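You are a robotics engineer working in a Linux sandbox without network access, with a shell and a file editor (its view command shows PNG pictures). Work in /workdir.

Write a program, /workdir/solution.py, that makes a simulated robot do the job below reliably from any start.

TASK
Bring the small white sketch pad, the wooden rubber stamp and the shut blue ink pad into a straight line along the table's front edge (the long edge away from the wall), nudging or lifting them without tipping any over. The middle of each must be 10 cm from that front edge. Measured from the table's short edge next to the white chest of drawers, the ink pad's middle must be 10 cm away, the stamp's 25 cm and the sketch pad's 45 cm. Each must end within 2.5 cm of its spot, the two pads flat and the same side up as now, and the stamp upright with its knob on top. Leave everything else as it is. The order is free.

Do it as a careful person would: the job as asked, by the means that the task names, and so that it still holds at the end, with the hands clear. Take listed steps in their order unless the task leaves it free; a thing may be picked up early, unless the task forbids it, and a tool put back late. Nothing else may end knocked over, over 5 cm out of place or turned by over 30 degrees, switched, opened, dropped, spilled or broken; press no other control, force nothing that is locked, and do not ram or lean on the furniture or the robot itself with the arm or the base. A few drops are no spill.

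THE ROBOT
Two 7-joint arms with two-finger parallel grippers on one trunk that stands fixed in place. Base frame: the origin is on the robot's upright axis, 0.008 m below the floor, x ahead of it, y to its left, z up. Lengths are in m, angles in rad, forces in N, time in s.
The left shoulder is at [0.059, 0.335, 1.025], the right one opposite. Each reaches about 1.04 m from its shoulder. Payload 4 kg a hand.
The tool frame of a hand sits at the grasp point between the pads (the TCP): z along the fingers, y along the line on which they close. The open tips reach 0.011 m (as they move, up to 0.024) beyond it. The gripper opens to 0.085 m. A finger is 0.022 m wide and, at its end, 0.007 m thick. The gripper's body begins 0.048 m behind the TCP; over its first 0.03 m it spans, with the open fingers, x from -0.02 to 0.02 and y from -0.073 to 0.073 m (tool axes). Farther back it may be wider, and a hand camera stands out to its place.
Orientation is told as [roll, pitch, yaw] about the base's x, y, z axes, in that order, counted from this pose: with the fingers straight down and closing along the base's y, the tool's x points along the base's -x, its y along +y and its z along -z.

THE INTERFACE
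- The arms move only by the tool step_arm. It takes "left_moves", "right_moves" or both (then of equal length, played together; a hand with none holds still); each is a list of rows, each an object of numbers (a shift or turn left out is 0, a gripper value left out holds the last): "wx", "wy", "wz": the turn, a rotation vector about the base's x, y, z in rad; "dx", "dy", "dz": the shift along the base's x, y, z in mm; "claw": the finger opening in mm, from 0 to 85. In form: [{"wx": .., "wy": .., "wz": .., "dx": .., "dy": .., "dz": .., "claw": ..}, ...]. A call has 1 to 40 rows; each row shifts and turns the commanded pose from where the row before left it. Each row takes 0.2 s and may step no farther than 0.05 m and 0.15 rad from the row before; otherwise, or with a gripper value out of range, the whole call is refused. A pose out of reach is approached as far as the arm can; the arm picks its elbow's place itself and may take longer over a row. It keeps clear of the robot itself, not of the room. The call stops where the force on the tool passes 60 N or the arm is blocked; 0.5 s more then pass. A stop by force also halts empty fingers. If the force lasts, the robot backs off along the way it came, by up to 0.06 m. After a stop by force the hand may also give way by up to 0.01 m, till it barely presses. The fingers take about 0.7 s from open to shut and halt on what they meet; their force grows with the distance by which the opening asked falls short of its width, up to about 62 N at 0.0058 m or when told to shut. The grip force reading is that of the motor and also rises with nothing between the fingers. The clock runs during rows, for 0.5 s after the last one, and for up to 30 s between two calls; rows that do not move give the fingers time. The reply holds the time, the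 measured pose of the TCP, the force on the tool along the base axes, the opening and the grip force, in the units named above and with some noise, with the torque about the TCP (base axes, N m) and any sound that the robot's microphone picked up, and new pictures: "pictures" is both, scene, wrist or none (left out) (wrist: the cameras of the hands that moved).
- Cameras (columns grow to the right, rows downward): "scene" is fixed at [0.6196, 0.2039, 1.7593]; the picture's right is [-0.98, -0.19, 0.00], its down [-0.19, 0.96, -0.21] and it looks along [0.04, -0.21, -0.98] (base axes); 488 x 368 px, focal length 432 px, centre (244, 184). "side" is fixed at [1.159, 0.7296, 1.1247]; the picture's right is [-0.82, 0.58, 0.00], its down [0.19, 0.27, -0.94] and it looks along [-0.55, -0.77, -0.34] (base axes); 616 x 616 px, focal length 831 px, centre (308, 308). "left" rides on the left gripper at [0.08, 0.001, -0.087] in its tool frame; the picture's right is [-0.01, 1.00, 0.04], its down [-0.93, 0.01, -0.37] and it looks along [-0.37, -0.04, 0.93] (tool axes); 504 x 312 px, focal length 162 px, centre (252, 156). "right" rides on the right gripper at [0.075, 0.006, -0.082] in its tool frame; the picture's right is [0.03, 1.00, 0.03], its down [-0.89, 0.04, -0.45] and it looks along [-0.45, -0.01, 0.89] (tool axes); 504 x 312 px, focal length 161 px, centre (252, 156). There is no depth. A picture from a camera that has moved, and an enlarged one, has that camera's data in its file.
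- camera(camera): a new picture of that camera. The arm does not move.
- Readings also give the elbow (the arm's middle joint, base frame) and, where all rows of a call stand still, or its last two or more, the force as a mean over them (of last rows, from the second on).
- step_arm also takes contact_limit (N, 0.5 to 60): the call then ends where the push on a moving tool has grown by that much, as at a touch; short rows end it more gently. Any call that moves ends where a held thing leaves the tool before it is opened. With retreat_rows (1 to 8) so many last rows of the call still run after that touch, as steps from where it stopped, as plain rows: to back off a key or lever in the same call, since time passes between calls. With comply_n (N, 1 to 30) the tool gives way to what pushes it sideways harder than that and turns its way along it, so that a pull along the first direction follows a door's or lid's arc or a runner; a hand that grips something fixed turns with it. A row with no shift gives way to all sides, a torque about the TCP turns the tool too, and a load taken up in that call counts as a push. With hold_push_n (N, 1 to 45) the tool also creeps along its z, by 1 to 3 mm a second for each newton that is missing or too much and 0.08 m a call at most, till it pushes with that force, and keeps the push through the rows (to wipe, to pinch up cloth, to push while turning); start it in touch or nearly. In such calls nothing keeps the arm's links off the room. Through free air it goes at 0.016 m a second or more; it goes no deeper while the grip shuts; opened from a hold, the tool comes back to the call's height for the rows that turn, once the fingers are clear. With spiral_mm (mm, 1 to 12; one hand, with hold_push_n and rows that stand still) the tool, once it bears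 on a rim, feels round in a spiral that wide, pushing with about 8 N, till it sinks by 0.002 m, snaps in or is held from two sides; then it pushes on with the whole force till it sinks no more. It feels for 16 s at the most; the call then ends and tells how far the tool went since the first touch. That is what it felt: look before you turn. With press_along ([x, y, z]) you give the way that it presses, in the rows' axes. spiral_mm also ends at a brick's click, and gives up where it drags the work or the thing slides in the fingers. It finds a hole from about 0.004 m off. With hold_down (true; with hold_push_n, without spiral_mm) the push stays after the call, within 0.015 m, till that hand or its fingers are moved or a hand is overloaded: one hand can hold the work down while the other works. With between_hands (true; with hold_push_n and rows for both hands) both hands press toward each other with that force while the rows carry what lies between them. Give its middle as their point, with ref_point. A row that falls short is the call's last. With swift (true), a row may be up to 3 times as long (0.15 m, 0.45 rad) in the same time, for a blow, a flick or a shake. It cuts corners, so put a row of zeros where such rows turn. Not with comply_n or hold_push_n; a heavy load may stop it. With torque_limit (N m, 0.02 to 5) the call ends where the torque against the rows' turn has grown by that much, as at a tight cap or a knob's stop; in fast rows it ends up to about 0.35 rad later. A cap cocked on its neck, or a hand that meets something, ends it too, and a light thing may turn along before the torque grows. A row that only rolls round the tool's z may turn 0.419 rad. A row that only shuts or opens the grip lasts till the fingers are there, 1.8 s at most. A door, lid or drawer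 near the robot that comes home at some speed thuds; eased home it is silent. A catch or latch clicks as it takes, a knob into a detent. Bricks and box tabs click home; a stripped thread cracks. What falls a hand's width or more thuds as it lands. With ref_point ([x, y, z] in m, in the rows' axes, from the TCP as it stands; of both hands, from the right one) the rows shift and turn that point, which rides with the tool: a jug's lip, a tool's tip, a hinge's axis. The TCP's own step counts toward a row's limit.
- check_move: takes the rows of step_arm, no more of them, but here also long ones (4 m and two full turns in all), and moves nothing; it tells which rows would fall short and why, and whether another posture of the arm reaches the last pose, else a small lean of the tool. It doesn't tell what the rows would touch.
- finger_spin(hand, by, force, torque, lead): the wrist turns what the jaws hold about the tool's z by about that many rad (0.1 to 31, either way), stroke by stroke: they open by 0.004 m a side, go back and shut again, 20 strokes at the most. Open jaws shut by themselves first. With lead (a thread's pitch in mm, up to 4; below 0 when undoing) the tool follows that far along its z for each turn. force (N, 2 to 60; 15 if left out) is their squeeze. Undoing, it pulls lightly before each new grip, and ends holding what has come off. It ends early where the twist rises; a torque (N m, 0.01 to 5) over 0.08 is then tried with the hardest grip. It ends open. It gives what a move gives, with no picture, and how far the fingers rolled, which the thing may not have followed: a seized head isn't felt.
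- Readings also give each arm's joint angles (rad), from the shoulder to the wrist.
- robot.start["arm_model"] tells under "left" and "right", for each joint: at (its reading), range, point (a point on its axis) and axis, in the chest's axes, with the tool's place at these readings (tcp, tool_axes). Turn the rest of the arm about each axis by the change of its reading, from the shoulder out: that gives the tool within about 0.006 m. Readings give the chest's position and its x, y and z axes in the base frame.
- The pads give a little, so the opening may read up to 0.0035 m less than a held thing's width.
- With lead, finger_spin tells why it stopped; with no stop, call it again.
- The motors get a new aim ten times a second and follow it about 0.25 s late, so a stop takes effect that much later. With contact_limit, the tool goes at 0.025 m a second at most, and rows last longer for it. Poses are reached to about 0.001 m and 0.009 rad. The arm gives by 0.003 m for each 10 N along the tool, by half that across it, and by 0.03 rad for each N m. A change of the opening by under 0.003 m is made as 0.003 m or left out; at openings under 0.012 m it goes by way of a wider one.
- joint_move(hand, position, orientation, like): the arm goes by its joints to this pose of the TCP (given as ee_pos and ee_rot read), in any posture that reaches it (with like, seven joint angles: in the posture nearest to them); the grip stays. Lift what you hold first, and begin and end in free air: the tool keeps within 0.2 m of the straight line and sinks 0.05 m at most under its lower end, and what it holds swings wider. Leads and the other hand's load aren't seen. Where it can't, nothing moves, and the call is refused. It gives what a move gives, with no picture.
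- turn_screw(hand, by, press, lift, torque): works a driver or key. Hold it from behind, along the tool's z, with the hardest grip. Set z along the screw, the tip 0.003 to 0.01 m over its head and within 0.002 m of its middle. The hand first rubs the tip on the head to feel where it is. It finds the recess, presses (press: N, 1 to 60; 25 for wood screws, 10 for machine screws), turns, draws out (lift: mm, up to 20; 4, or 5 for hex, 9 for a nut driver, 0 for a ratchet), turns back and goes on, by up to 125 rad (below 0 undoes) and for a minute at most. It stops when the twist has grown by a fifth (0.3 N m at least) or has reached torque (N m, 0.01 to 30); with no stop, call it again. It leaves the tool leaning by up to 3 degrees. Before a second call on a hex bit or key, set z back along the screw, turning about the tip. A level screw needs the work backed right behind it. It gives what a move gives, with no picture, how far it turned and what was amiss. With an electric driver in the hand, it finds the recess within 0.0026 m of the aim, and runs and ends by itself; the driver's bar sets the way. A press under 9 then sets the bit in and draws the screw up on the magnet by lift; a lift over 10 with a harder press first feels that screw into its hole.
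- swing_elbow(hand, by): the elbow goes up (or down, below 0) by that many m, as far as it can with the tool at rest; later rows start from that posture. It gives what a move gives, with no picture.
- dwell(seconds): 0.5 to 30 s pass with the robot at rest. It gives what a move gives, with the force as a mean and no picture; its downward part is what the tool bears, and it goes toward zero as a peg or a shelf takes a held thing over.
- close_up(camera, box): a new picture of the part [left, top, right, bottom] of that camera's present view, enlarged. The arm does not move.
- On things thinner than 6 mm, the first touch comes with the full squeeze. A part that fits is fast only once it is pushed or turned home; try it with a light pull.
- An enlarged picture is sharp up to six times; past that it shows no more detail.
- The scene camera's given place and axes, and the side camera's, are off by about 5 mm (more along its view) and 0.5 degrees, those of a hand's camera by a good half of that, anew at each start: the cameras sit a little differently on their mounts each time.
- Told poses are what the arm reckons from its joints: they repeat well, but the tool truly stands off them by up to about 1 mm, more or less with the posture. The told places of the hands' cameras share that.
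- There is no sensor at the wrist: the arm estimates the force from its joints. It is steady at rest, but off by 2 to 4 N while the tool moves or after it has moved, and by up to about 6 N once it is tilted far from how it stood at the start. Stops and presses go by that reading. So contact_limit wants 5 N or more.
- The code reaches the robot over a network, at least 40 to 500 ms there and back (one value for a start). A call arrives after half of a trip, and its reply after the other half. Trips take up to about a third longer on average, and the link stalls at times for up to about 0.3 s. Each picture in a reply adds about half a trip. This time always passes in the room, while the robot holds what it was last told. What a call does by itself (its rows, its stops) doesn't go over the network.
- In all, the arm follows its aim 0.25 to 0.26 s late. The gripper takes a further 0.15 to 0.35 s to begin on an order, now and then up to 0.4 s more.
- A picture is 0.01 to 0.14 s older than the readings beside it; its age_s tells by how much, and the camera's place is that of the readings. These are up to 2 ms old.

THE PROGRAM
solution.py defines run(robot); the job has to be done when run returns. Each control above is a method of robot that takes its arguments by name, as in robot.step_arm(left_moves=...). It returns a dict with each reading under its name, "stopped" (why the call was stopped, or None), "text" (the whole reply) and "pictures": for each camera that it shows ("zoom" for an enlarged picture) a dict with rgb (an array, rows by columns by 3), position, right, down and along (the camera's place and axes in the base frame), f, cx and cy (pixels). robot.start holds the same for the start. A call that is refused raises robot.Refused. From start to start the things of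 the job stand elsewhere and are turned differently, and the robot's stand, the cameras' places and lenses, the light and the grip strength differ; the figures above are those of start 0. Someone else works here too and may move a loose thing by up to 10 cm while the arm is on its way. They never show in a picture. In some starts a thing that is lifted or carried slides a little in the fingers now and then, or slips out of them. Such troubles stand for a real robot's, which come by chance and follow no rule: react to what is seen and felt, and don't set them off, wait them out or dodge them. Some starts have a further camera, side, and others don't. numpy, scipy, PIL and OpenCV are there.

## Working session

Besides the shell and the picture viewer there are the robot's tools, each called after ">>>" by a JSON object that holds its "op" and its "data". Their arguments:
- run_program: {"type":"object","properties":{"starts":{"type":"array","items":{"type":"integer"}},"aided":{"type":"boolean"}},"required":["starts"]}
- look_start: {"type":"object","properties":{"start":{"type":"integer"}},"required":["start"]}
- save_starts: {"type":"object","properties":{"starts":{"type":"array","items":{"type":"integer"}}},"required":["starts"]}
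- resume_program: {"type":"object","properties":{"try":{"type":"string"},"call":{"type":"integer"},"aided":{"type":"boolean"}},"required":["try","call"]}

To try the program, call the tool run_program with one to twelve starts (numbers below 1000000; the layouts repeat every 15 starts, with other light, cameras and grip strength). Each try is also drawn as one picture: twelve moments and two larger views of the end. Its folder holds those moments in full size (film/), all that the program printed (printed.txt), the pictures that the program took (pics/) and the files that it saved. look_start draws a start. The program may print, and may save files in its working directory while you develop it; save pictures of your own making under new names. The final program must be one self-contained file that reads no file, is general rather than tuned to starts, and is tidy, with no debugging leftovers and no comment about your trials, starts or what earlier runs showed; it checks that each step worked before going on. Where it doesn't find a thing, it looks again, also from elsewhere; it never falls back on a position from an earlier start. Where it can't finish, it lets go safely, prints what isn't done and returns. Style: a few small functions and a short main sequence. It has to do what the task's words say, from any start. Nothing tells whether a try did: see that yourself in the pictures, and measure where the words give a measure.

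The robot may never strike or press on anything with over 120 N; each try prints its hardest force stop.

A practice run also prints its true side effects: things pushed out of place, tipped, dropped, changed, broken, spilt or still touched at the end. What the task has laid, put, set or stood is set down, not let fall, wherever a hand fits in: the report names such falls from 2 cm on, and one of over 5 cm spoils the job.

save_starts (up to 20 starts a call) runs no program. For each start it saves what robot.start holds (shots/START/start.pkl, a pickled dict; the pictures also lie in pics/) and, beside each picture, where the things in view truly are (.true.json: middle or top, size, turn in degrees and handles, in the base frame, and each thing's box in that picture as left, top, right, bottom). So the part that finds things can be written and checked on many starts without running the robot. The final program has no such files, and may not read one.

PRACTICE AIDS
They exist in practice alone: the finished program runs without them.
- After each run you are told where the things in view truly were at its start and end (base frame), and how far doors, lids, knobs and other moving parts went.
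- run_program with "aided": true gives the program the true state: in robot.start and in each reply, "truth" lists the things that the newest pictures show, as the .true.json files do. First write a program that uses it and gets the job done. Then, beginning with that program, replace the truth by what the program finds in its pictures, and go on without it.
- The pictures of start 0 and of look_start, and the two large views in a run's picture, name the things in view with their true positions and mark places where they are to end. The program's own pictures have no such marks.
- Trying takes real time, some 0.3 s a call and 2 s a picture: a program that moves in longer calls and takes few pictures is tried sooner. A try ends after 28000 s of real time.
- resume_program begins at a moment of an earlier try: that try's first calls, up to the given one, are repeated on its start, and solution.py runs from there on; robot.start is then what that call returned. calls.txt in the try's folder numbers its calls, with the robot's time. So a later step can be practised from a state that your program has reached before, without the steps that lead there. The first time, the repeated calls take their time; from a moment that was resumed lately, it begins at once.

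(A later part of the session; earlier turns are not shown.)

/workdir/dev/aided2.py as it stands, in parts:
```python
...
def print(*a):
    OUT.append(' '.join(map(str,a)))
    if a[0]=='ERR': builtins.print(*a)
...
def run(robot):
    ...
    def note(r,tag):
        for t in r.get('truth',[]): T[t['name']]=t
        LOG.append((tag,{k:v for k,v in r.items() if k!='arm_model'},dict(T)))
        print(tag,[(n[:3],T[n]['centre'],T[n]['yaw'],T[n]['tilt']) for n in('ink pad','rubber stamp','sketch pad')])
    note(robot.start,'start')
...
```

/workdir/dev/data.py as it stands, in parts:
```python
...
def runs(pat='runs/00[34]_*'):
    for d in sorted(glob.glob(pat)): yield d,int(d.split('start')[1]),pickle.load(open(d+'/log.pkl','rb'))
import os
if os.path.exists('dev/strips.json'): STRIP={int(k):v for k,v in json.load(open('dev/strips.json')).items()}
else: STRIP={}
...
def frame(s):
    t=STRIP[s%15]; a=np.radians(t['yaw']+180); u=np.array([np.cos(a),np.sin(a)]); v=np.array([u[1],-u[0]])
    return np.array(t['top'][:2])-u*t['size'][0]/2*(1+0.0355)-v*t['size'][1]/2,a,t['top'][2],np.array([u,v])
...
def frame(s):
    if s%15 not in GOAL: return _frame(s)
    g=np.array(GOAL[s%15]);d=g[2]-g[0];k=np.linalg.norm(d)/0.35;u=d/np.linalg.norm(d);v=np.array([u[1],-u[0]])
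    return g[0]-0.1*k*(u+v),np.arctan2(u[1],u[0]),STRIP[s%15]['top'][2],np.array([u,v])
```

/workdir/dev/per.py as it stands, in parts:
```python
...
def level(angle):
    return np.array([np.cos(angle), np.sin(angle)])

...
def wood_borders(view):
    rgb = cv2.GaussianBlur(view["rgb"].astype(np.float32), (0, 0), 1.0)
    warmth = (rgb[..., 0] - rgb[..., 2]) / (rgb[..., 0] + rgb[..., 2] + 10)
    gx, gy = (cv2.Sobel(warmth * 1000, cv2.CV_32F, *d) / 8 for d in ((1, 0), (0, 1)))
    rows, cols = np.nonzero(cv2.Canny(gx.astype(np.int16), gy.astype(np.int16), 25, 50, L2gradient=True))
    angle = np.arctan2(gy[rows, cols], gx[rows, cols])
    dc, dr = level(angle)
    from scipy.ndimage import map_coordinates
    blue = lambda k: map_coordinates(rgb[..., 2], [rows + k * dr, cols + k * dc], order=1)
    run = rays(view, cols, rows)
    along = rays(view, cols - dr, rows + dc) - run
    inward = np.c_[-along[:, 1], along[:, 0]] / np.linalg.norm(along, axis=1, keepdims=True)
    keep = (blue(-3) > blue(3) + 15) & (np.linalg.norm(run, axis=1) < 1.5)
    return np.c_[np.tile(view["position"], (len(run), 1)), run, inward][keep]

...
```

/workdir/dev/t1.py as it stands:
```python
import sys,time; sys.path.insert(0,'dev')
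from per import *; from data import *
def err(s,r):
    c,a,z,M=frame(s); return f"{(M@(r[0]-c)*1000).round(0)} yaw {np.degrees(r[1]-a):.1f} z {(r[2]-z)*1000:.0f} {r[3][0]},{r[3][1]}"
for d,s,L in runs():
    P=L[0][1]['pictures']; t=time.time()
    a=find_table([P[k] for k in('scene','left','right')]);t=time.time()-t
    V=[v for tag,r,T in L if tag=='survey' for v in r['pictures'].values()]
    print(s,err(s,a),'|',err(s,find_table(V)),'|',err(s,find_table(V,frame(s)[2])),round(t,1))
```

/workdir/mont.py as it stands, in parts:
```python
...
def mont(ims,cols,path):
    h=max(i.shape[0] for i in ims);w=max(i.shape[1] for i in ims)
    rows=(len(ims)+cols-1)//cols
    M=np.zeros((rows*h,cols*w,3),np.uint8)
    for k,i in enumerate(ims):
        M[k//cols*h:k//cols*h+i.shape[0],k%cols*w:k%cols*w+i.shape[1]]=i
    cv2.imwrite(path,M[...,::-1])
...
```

View /workdir/m1.png

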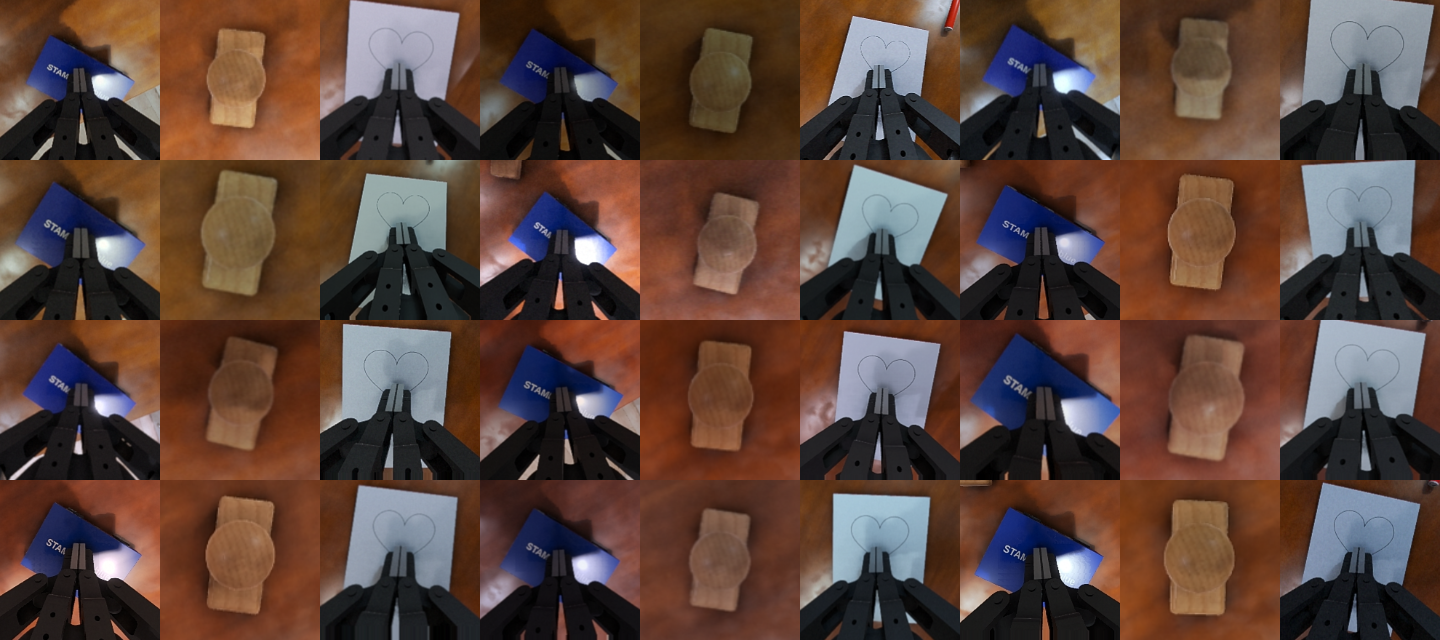

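```bash
cd /workdir; cat > dev/per2.py <<'E'
from per import *
from collections import namedtuple
Kind = namedtuple("Kind", "name along size top warmth knob")
INK = Kind("ink pad", 0.10, (0.113, 0.074), 0.016, (-1.0, -0.12), None)
STAMP = Kind("rubber stamp", 0.25, (0.062, 0.032), 0.017, (0.12, 0.75), (0.062, 0.0155))
SKETCH = Kind("sketch pad", 0.45, (0.149, 0.106), 0.009, (-0.25, 0.15), None)
Find = namedtuple("Find", "score at yaw size")

def top_view(view, centre, yaw, z, steps):
    axes = np.array([view["right"], view["down"], view["along"]])
    lens = np.array([[view["f"], 0, view["cx"] - 0.5], [0, view["f"], view["cy"] - 0.5], [0, 0, 1]])
    a, b, cell = level(yaw), level(yaw + np.pi / 2), steps[1] - steps[0]
    plane = np.c_[np.r_[a * cell, 0], np.r_[b * cell, 0], np.r_[centre + steps[0] * (a + b), z] - view["position"]]
    return cv2.warpPerspective(view["rgb"], lens @ axes @ plane, (len(steps),) * 2,
                               flags=cv2.INTER_LINEAR | cv2.WARP_INVERSE_MAP, borderMode=cv2.BORDER_REPLICATE).astype(np.float32)

K=2500
def edge_field(rgb, cell):
    rgb = cv2.GaussianBlur(rgb, (0, 0), 0.001 / cell)
    gx, gy = (cv2.Sobel(rgb, cv2.CV_32F, *d, scale=1 / (8 * cell)) for d in ((1, 0), (0, 1)))
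    xx, yy, xy = (cv2.transform(p, np.ones((1, 3))) for p in (gx * gx, gy * gy, gx * gy))
    norm = cv2.dilate(xx + yy, np.ones((2 * round(0.004 / cell) + 1,) * 2)) + K ** 2
    return (xx - yy) / norm, 2 * xy / norm

def side_pair(edges, halves, length):
    side = np.sqrt(np.maximum(cv2.blur(edges, (1, length)), 0) + 0.02)
    return np.array([np.roll(side, h, 1) + np.roll(side, -h, 1) for h in halves]) / 2

def ring(rgb, cell, radius):
    n = int(radius / cell) + 3
    y, x = np.mgrid[-n:n + 1, -n:n + 1] * cell
    band, angle = np.exp(-((np.hypot(x, y) - radius) / max(0.001, cell * 0.6)) ** 2), 2 * np.arctan2(y, x)
    fit = sum(cv2.filter2D(e, -1, band * k / band.sum()) for e, k in zip(edge_field(rgb, cell), level(angle)))
    return np.sqrt(np.maximum(fit, 0) + 0.02)

def match(view, kind, z, near, radius, yaw, cell, size, spread):
    n = int((radius + 0.6 * size[0]) / cell) + 4
    steps = np.arange(-n, n + 1) * cell
    rgb = top_view(view, near, yaw, z + kind.top, steps)
    upright = edge_field(rgb, cell)[0]
    inner = [int(0.42 * s / cell) * 2 + 1 for s in size]
    halves = [np.arange(round(s * (1 - spread) / 2 / cell), round(s * (1 + spread) / 2 / cell) + 1) for s in size]
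    ends = side_pair(upright, halves[0], inner[1])
    flanks = side_pair(-upright.T, halves[1], inner[0]).transpose(0, 2, 1)
    parts = [ends.max(0), flanks.max(0)]
    if kind.knob:
        parts.append(ring(top_view(view, near, yaw, z + kind.knob[0], steps), cell, kind.knob[1]))
    warmth = (rgb[..., 0] - rgb[..., 2]) / (rgb[..., 0] + rgb[..., 2] + 10)
    lit = np.maximum(rgb[..., 0], rgb[..., 2]) > 45
    right = lit & (warmth > kind.warmth[0]) & (warmth < kind.warmth[1])
    share = cv2.blur(np.float32(right), inner) / np.maximum(cv2.blur(np.float32(lit), inner), 0.4)
    score = np.mean(parts, 0) * np.minimum(share / 0.6, 1) * (np.hypot(*np.meshgrid(steps, steps)) <= radius)
    row, col = np.unravel_index(score.argmax(), score.shape)
    found = [2 * cell * h[s[:, row, col].argmax()] for h, s in zip(halves, (ends, flanks))]
    return Find(float(score[row, col]), near + steps[col] * level(yaw) + steps[row] * level(yaw + np.pi / 2), yaw, np.array(found))

def locate(view, kind, z, near, radius, known=None):
    size, spread = (known.size, 0) if known else (kind.size, 0.13)
    yaws = known.yaw + np.radians(np.arange(-20, 21, 4)) if known else np.radians(np.arange(0, 180, 4))
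    rough = max((match(view, kind, z, near, radius, yaw, 0.002, size, spread) for yaw in yaws), key=lambda f: f.score)
    return max((match(view, kind, z, rough.at, 0.005, rough.yaw + turn, 0.0008, size, spread) for turn in np.radians(np.arange(-4, 5))), key=lambda f: f.score)
E
cat > dev/t2.py <<'E'
import sys,time; sys.path.insert(0,'dev')
from per2 import *; from data import *
from collections import defaultdict
from multiprocessing import Pool
cv2.setNumThreads(1)
def one(a):
    d,s,L=a;out=[];z=frame(s)[2];known={}
    for tag,r,T in L:
        for k in(INK,STAMP,SKETCH):
            w=tag.split()[0]
            if tag.endswith(k.name) and w in('hover','zoom','low','press','slid','after','at'):
                v=[p for n,p in r['pictures'].items() if n not in('scene','side')][0]
                t=np.array(T[k.name]['centre'][:2]);t0=time.time()
                tr=w in('press','slid')
                f=locate(v,k,z,t+[0.011,-0.007],0.035 if tr else 0.13,known[k.name] if tr else None)
                if w=='hover':known[k.name]=f
                out.append((tag,s,f.score,(f.at-t)*1000,(f.size-sorted(T[k.name]['size'][:2])[::-1])*1000,time.time()-t0))
    return out
if __name__=='__main__':
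    R=defaultdict(list)
    for o in Pool(2).map(one,list(runs())):
        for x in o:R[x[0]].append(x)
    for tag,x in R.items():
        print(f"{tag:19}",'sc %.2f-%.2f'%(min(i[2] for i in x),max(i[2] for i in x)),'t%.1f'%x[0][5],' '.join('%d,%d'%tuple(i[3].round()) for i in x),'size',np.min([i[4] for i in x],0).round(),np.max([i[4] for i in x],0).round())
    print([i[1] for i in x])
E
python3 dev/t2.py
```

```text
hover ink pad       sc 0.90-0.97 t0.1 0,2 -2,-1 7,0 3,2 -1,-5 3,0 3,1 1,0 3,-2 1,1 -2,-1 0,0 size [-2. -2.] [5. 4.]
zoom ink pad        sc 0.91-0.97 t0.2 -1,1 -2,-1 7,-1 3,2 -1,-5 3,0 3,1 1,-1 3,-2 1,1 -2,-1 0,0 size [-2. -2.] [5. 3.]
low ink pad         sc 0.66-0.83 t0.2 0,2 0,0 6,0 0,2 -1,1 2,0 4,2 2,0 1,-3 2,1 -2,-1 -1,-1 size [-9. -2.] [5. 4.]
press ink pad       sc 0.57-0.69 t0.0 0,1 -1,-1 6,-1 0,1 -1,-4 1,0 5,1 2,0 0,-2 3,2 -1,0 -1,-1 size [-2. -2.] [5. 4.]
slid ink pad        sc 0.55-0.67 t0.0 -2,1 -2,-1 5,0 0,2 -1,-4 2,0 4,2 1,0 2,-3 3,2 -1,0 0,0 size [-2. -2.] [5. 4.]
after ink pad       sc 0.93-0.97 t0.1 -1,1 -1,-1 6,1 2,1 1,-4 3,0 2,2 1,0 3,-2 1,2 -1,0 0,0 size [-2. -2.] [5. 4.]
hover rubber stamp  sc 0.63-0.72 t0.3 -1,2 -1,-1 6,0 3,4 0,-5 3,0 3,0 1,0 2,-2 2,1 -1,-1 1,0 size [-2. -2.] [3. 5.]
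zoom rubber stamp   sc 0.63-0.74 t0.3 -1,1 -1,-1 52,-112 2,1 -1,-5 3,0 2,1 2,0 2,-2 2,0 -1,-1 1,0 size [-2. -3.] [4. 2.]
low rubber stamp    sc 0.58-0.69 t0.2 -2,2 1,0 6,0 0,1 0,-5 1,0 4,2 2,0 -1,-4 3,2 -2,0 -2,-1 size [-2. -3.] [7. 0.]
at rubber stamp     sc 0.52-0.62 t0.3 -1,1 1,1 4,1 1,0 -3,-5 3,0 74,-121 1,-1 0,-3 3,2 -1,-1 0,0 size [-3. -3.] [8. 5.]
after rubber stamp  sc 0.66-0.74 t0.3 -1,2 -1,-1 5,1 2,2 1,-5 3,1 1,1 1,0 3,-2 2,1 -2,0 0,1 size [-2. -3.] [1. 0.]
hover sketch pad    sc 0.88-0.99 t0.2 -1,3 1,-1 3,-2 4,-2 0,-1 4,-2 4,3 0,-1 1,-2 -1,1 -2,2 0,3 size [-2. -1.] [5. 3.]
zoom sketch pad     sc 0.74-0.98 t0.2 6,1 1,0 3,-2 13,-6 0,-1 0,-1 3,3 -1,-1 1,-2 0,0 -7,5 0,3 size [-20.  -3.] [12.  3.]
low sketch pad      sc 0.68-0.84 t0.2 7,0 4,-2 14,-7 -2,1 -2,-1 11,-5 6,2 0,-2 11,-4 7,-3 5,-1 6,1 size [-20.  -3.] [12.  5.]
press sketch pad    sc 0.51-0.71 t0.0 0,4 1,0 2,-2 3,-1 -2,-2 3,-2 2,3 -1,-2 2,-2 -1,-1 -1,1 -1,3 size [-2. -1.] [5. 3.]
slid sketch pad     sc 0.51-0.70 t0.0 1,5 0,-1 1,-4 4,-2 -1,-2 4,-2 2,-1 -1,-2 1,-1 -2,-1 0,3 -1,2 size [-2. -1.] [5. 3.]
after sketch pad    sc 0.91-0.97 t0.2 0,2 -1,-1 3,-3 3,-1 0,-1 6,-2 3,2 -1,-1 0,-2 -2,0 -3,3 -1,2 size [-2. -1.] [5. 4.]
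[1, 14, 2, 3, 10, 11, 4, 5, 6, 7, 8, 9]
```

```bash
cd /workdir; python3 - <<'E'
s=open('dev/per2.py').read()
s=s.replace('''cv2.warpPerspective(view["rgb"], lens''','''cv2.warpPerspective(np.float32(view["rgb"]), lens''').replace("borderMode=cv2.BORDER_REPLICATE).astype(np.float32)","borderValue=(np.nan,) * 3)")
s=s.replace("return (xx - yy) / norm, 2 * xy / norm","return (xx - yy) / norm, 2 * xy / norm").replace("(cv2.transform(p, np.ones((1, 3))) for","(cv2.patchNaNs(cv2.transform(p, np.ones((1, 3)))) for")
s=s.replace("""    side = np.sqrt(np.maximum(cv2.blur(edges, (1, length)), 0) + 0.02)
    return np.array([np.roll(side, h, 1) + np.roll(side, -h, 1) for h in halves]) / 2""","""    side = np.log(np.maximum(cv2.blur(edges, (1, length)), 0) + EPS)
    return np.array([np.roll(side, h, 1) + np.roll(side, -h, 1) for h in halves]) / 2""")
s=s.replace("np.sqrt(np.maximum(fit, 0) + 0.02)","np.log(np.maximum(fit, 0) + EPS)").replace("score = np.mean(parts, 0) *","score = (np.exp(np.mean(parts, 0)) - EPS) *")
s=s.replace("K=2500","import os\nK=float(os.environ.get('K',2500));EPS=float(os.environ.get('EPS',0.05))")
s=s.replace("def match(view, kind, z, near, radius, yaw, cell, size, spread):","def match(view, kind, z, near, radius, yaw, cell, size, spread, ok=None):")
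s=s.replace("    row, col = np.unravel","    if ok: score=score*ok(near+steps[None,:,None]*level(yaw)+steps[:,None,None]*level(yaw+np.pi/2))\n    row, col = np.unravel")
s=s.replace("known=None):","known=None, ok=None):").replace("yaw, 0.002, size, spread)","yaw, 0.002, size, spread, ok)")
open('dev/per2.py','w').write(s)
s=open('dev/per.py').read()
s=s.replace("cv2.Sobel(warmth * 1000, cv2.CV_32F, *d) / 8","cv2.Sobel(-rgb[..., 2], cv2.CV_32F, *d)").replace("25, 50, L2","30, 50, L2")
s=s.replace("map_coordinates(rgb[..., 2],","map_coordinates(warmth,").replace("(blue(-3) > blue(3) + 15)","(blue(3) > blue(-3) + 0.12)")
open('dev/per.py','w').write(s)
E
python3 dev/t1.py | cut -d'|' -f1,2
cat > dev/t3.py <<'E'
import sys,time; sys.path.insert(0,'dev')
from per2 import *; from data import *
from collections import defaultdict
from multiprocessing import Pool
cv2.setNumThreads(1)
def one(a):
    d,s,L=a;out=[];c,_,z,M=frame(s);i=0
    for tag,r,T in L:
        w=tag.split()[0]
        if w=='survey': i+=1;w+=str(i)
        for k in(INK,STAMP,SKETCH)[int(sys.argv[1]):int(sys.argv[2])]:
            if (tag.endswith(k.name) and w in('hover','zoom','low','after','at')) or w in('survey1','survey3','parked'):
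                v=list(r['pictures'].values())[0]
                t=np.array(T[k.name]['centre'][:2])
                f=locate(v,k,z,t,0.02)
                g=locate(v,k,z,c+np.array([0.3,0.2])@M,0.36,ok=lambda p:(np.linalg.norm(p-t,axis=-1)>0.035)&(((p-c)@M.T).min(-1)>0))
                out.append((k.name[:3]+' '+w,s,f.score,g.score,(M@(g.at-c)).round(2)))
    return out
if __name__=='__main__':
    R=defaultdict(list)
    for o in Pool(2).map(one,list(runs())):
        for x in o:R[x[0]].append(x)
    for tag,x in sorted(R.items()):
        print(f"{tag:12}",' '.join('%2d/%2d'%(i[2]*100,i[3]*100) for i in x),max(x,key=lambda i:i[3])[4])
E
time python3 dev/t3.py 0 3
```

```text
1 [ 4. -4.] yaw -2.0 z -13 471,723 | [ 1. -4.] yaw -0.2 z -7 576,849 
14 [ 3. -7.] yaw -0.4 z -14 425,877 | [-1.  0.] yaw -0.2 z -8 528,971 
2 [-4.  5.] yaw 0.7 z 1 624,711 | [5. 9.] yaw 0.6 z 5 571,789 
3 [-4. -7.] yaw -0.1 z -14 640,901 | [5. 0.] yaw -0.5 z 4 502,828 
10 [ 9. -8.] yaw -0.9 z -14 395,804 | [-8.  4.] yaw 0.2 z -2 395,833 
11 [-2. -7.] yaw 0.1 z -12 644,716 | [5. 4.] yaw -0.1 z 4 804,685 
4 [ 1. -3.] yaw -0.1 z -17 376,1089 | [1. 5.] yaw 0.5 z -0 638,728 
5 [ 1. -2.] yaw -0.3 z -8 474,687 | [-1.  3.] yaw 0.6 z -4 603,802 
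6 [  9. -15.] yaw -2.2 z -7 416,638 | [2. 5.] yaw -0.1 z 6 333,859 
7 [ 1. -4.] yaw 0.2 z -15 471,1019 | [-0.  3.] yaw 0.3 z -2 566,877 
8 [-1. -4.] yaw 0.1 z -9 496,921 | [-2. -1.] yaw 0.1 z -7 671,810 
9 [ 0. -3.] yaw -0.1 z -15 290,910 | [1. 0.] yaw 0.2 z 3 636,1017 
ink after    85/27 88/27 89/38 88/31 83/28 89/27 89/29 87/30 85/29 86/28 89/28 91/25 [0.12 0.14]
ink hover    79/30 86/23 85/30 88/26 84/28 89/25 80/27 79/28 83/38 87/22 86/26 91/23 [0.15 0.26]
ink low      51/23 62/29 59/23 60/29 33/23 63/33 53/23 58/27 44/22 55/20 63/33 59/28 [0.14 0.18]
ink parked   64/29 65/23 82/25 38/16 56/24 81/26 46/19 72/25 66/22 69/29 85/34 88/44 [0.6  0.21]
ink survey1  85/40 75/30 88/33 61/21 82/40 87/24 80/25 78/30 27/19 86/37 84/38 83/46 [0.55 0.13]
ink survey3  18/ 8 58/16 69/43 66/30 57/24 73/28 26/ 9 13/ 6 66/19 80/27 76/26 81/24 [0.42 0.16]
ink zoom     84/33 84/22 80/26 79/27 87/33 85/24 75/24 84/27 85/38 84/22 88/25 91/26 [0.15 0.26]
rub after    46/24 50/22 46/22 40/19 46/20 40/20 52/20 48/23 40/25 41/23 46/19 44/22 [0.26 0.04]
rub at       32/22 33/19 23/20 27/20 26/21 25/19 23/20 32/22 26/27 35/22 28/18 29/22 [0.36 0.11]
rub hover    42/23 50/17 40/29 38/20 41/21 40/25 44/24 44/19 34/20 45/20 48/22 43/21 [0.18 0.37]
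rub low      39/18 43/22 30/21 31/22 39/18 33/20 34/20 37/23 35/23 36/25 36/17 34/22 [0.27 0.24]
rub parked   45/25 46/23 23/26 31/21 30/28 32/28 48/19 42/18 26/19 38/23 40/19 42/23 [0.04 0.03]
rub survey1  36/24 32/21 28/18 31/18 25/23 40/20 33/24 28/16 29/19 36/21 36/21 30/14 [0.11 0.1 ]
rub survey3  46/24 28/27 43/29 27/22 34/29 33/22 47/25 34/21 38/22 34/21 40/28 42/21 [0.18 0.37]
rub zoom     42/25 51/18 42/27 39/20 45/21 42/21 44/18 44/18 34/19 49/20 48/23 46/19 [0.18 0.37]
ske after    93/28 79/20 90/25 82/25 94/27 94/29 84/29 87/26 87/26 91/26 85/32 88/25 [0.44 0.07]
ske hover    90/25 77/24 88/26 78/29 94/24 89/28 87/26 83/26 90/27 90/27 88/31 85/28 [0.44 0.14]
ske low      52/22 32/26 42/23 42/24 61/23 60/28 55/25 56/22 49/29 53/25 53/26 42/22 [0.56 0.22]
ske parked   83/28 81/21 87/23 91/39 82/29 90/31 76/27 93/31 77/35 90/36 91/24 89/38 [0.13 0.21]
ske survey1  91/26 71/25 87/24 74/25 94/26 88/29 91/26 79/25 88/25 91/24 96/34 80/25 [-0.    0.18]
ske survey3  36/32  0/27 39/32  0/31  0/27 56/29 51/30 34/38  0/36 12/23 86/30  5/19 [0.07 0.23]
ske zoom     46/26 43/27 62/22 46/32 56/25 40/22 87/27 94/19 94/26 91/29 42/30 77/21 [0.53 0.2 ]
real	3m12.629s
user	6m21.180s
sys	0m0.682s
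```

```bash
cd /workdir; cat > dev/t4.py <<'E'
import sys,time; sys.path.insert(0,'dev')
from per2 import *; from data import *; sys.path.insert(0,'.'); from mont import mont
from multiprocessing import Pool
cv2.setNumThreads(1)
def one(a):
    d,s,L=a;out=[];c,_,z,M=frame(s);i=0;k=STAMP
    for tag,r,T in L:
        w=tag.split()[0]
        if w=='survey': i+=1;w+=str(i)
        if w in('hover','after','survey3'):
            v=list(r['pictures'].values())[0]
            t=np.array(T[k.name]['centre'][:2])
            f=locate(v,k,z,t,0.02)
            g=locate(v,k,z,v['position'][:2],0.2,ok=lambda p:(np.linalg.norm(p-t,axis=-1)>0.035)&(((p-c)@M.T).min(-1)>0))
            crop=lambda f:np.nan_to_num(top_view(v,f.at,f.yaw,z+k.top,np.arange(-60,60)*0.001)).astype(np.uint8)
            out.append((tag.endswith(k.name),f.score,g.score,crop(f),crop(g),w))
    return out
if __name__=='__main__':
    R=sum(Pool(2).map(one,list(runs())),[])
    P=sorted([(x[1],x[3]) for x in R if x[0]],key=lambda x:x[0]);N=sorted([(x[2],x[4]) for x in R],key=lambda x:-x[0])
    print('true',np.round([p[0] for p in P],2));print('survey',np.round([x[1] for x in R if x[5]=='survey3'],2));print('false',np.round([p[0] for p in N[:24]],2))
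    mont([cv2.putText(i.copy(),'%.2f'%s,(2,12),0,0.45,(0,255,0),1) for s,i in P[:12]+N[:24]],12,'m1.png')
    if len(sys.argv)>1:
      for s,i in P[::2]:
        a=i[50:70,35:85].mean((0,1));b=np.median(np.r_[i[25:38,30:90],i[82:95,30:90]],(0,1));print(a.round(),b.round(),round((a[0]-a[2])/(a[0]+a[2]+10),2),round(a[1]/a[0],2),round(b[1]/b[0],2))
E
time python3 dev/t4.py 1
```

```text
true [0.34 0.39 0.4  0.4  0.4  0.4  0.41 0.41 0.41 0.42 0.44 0.44 0.44 0.44
 0.46 0.46 0.46 0.47 0.47 0.49 0.49 0.5  0.51 0.52]
survey [0.47 0.28 0.43 0.28 0.35 0.34 0.47 0.34 0.39 0.34 0.41 0.42]
false [0.3  0.3  0.29 0.27 0.27 0.27 0.26 0.26 0.25 0.25 0.25 0.24 0.24 0.24
 0.24 0.24 0.24 0.24 0.23 0.23 0.23 0.23 0.23 0.23]
[112.  71.  54.] [89. 41. 29.] 0.33 0.64 0.46
[105.  69.  46.] [83. 38. 20.] 0.37 0.66 0.46
[123.  82.  55.] [94. 45. 24.] 0.36 0.67 0.48
[125.  82.  62.] [109.  51.  37.] 0.32 0.66 0.47
[115.  69.  47.] [96. 42. 26.] 0.39 0.6 0.44
[106.  72.  43.] [84. 41. 20.] 0.39 0.68 0.49
[123.  84.  51.] [93. 44. 21.] 0.39 0.68 0.47
[119.  73.  50.] [93. 41. 24.] 0.38 0.62 0.44
[98. 67. 60.] [81. 43. 38.] 0.22 0.68 0.53
[150. 104.  81.] [123.  63.  43.] 0.29 0.7 0.51
[87. 59. 53.] [65. 34. 28.] 0.23 0.69 0.52
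[76. 57. 29.] [66. 36.  8.] 0.41 0.76 0.55
real	0m38.563s
user	1m14.075s
sys	0m0.795s
```

View /workdir/m1.png

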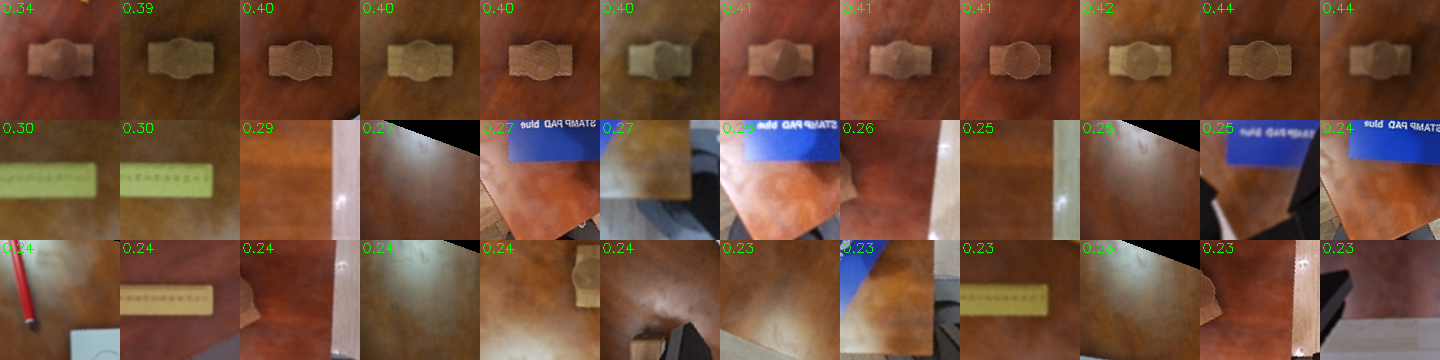

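```bash
cd /workdir; python3 - <<'E'
s=open('dev/per2.py').read()
a=s.index("    norm = cv2.dilate");b=s.index("def side_pair")
s=s[:a]+'''    energy = xx + yy + 1
    near, around = (2 * round(r / cell) + 1 for r in (0.004, 0.008))
    sharp = np.maximum(energy - cv2.blur(energy, (around, around)), 0) / (cv2.dilate(energy, np.ones((near, near))) + K ** 2)
    return (xx - yy) / energy * sharp, 2 * xy / energy * sharp

'''+s[b:]
open('dev/per2.py','w').write(s)
E
for e in "2500 0.05" "2500 0.01" "1500 0.01"; do set -- $e; echo $e; K=$1 EPS=$2 python3 dev/t4.py | tr -d '\n' | sed 's/survey/\nsurvey/;s/false/\nfalse/'; echo; done
```

```text
2500 0.05
true [0.23 0.27 0.28 0.29 0.29 0.3  0.3  0.3  0.3  0.31 0.32 0.32 0.32 0.33 0.33 0.33 0.34 0.34 0.35 0.36 0.37 0.38 0.38 0.39]
survey [0.31 0.21 0.28 0.19 0.23 0.25 0.33 0.23 0.27 0.27 0.29 0.31]
false [0.23 0.23 0.2  0.2  0.18 0.17 0.17 0.16 0.16 0.16 0.16 0.15 0.15 0.15 0.15 0.15 0.15 0.15 0.15 0.15 0.15 0.15 0.15 0.15]
2500 0.01
true [0.22 0.26 0.27 0.28 0.29 0.29 0.29 0.29 0.3  0.31 0.32 0.32 0.32 0.32 0.32 0.33 0.33 0.34 0.34 0.35 0.37 0.38 0.38 0.38]
survey [0.3  0.2  0.28 0.18 0.21 0.23 0.33 0.22 0.26 0.26 0.29 0.3 ]
false [0.2  0.18 0.17 0.16 0.15 0.15 0.15 0.15 0.14 0.14 0.14 0.14 0.13 0.13 0.13 0.13 0.13 0.13 0.13 0.13 0.12 0.12 0.12 0.12]
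1500 0.01
true [0.22 0.26 0.27 0.28 0.29 0.29 0.29 0.3  0.3  0.31 0.32 0.32 0.32 0.32 0.33 0.33 0.33 0.34 0.34 0.36 0.37 0.38 0.38 0.39]
survey [0.3  0.2  0.28 0.18 0.21 0.23 0.34 0.22 0.26 0.26 0.3  0.3 ]
false [0.2  0.19 0.18 0.17 0.16 0.16 0.15 0.15 0.15 0.15 0.15 0.14 0.14 0.14 0.14 0.14 0.14 0.14 0.13 0.13 0.13 0.13 0.13 0.13]
```

```bash
cd /workdir; python3 - <<'E'
s=open('dev/per2.py').read()
s=s.replace("'EPS',0.05","'EPS',0.015")
s=s.replace("""    right = lit & (warmth > kind.warmth[0]) & (warmth < kind.warmth[1])
""","""    right = lit & (warmth > kind.warmth[0]) & (warmth < kind.warmth[1])
    px = np.float32(view['rgb'][::6, ::6]); px = px[px[..., 0] > 45]
    right &= rgb[..., 1] > rgb[..., 0] * (np.percentile(px[:, 1] / px[:, 0], 20) + 0.09)
    patch = cv2.blur(np.nan_to_num(rgb), (round(0.004 / cell) * 2 + 1, inner[1]))
    a, b = halves[0][0] - round(0.006 / cell), halves[0][-1] + round(0.007 / cell)
    step = [np.abs(np.roll(patch, k * a, 1) - np.roll(patch, k * b, 1)).sum(2) / (np.roll(patch, k * a, 1).sum(2) + 10) for k in (1, -1)]
    stands = np.clip(np.minimum(*step) / 0.15, 0.3, 1)
""").replace("np.minimum(share / 0.6, 1)","np.minimum(share / 0.7, 1) * stands")
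open('dev/per2.py','w').write(s)
E
time python3 dev/t4.py | tr -d '\n' | sed 's/survey/\nsurvey/;s/false/\nfalse/'
```

```text
true [0.22 0.26 0.27 0.28 0.29 0.29 0.29 0.29 0.3  0.31 0.32 0.32 0.32 0.32 0.32 0.33 0.33 0.34 0.34 0.35 0.37 0.38 0.38 0.38]
survey [0.3  0.2  0.28 0.18 0.21 0.23 0.33 0.22 0.26 0.26 0.29 0.3 ]
false [0.13 0.13 0.12 0.12 0.12 0.12 0.11 0.11 0.11 0.11 0.11 0.11 0.11 0.11 0.1  0.1  0.1  0.1  0.1  0.1  0.1  0.1  0.1  0.1 ]
real	0m48.889s
user	1m35.447s
sys	0m0.743s
```

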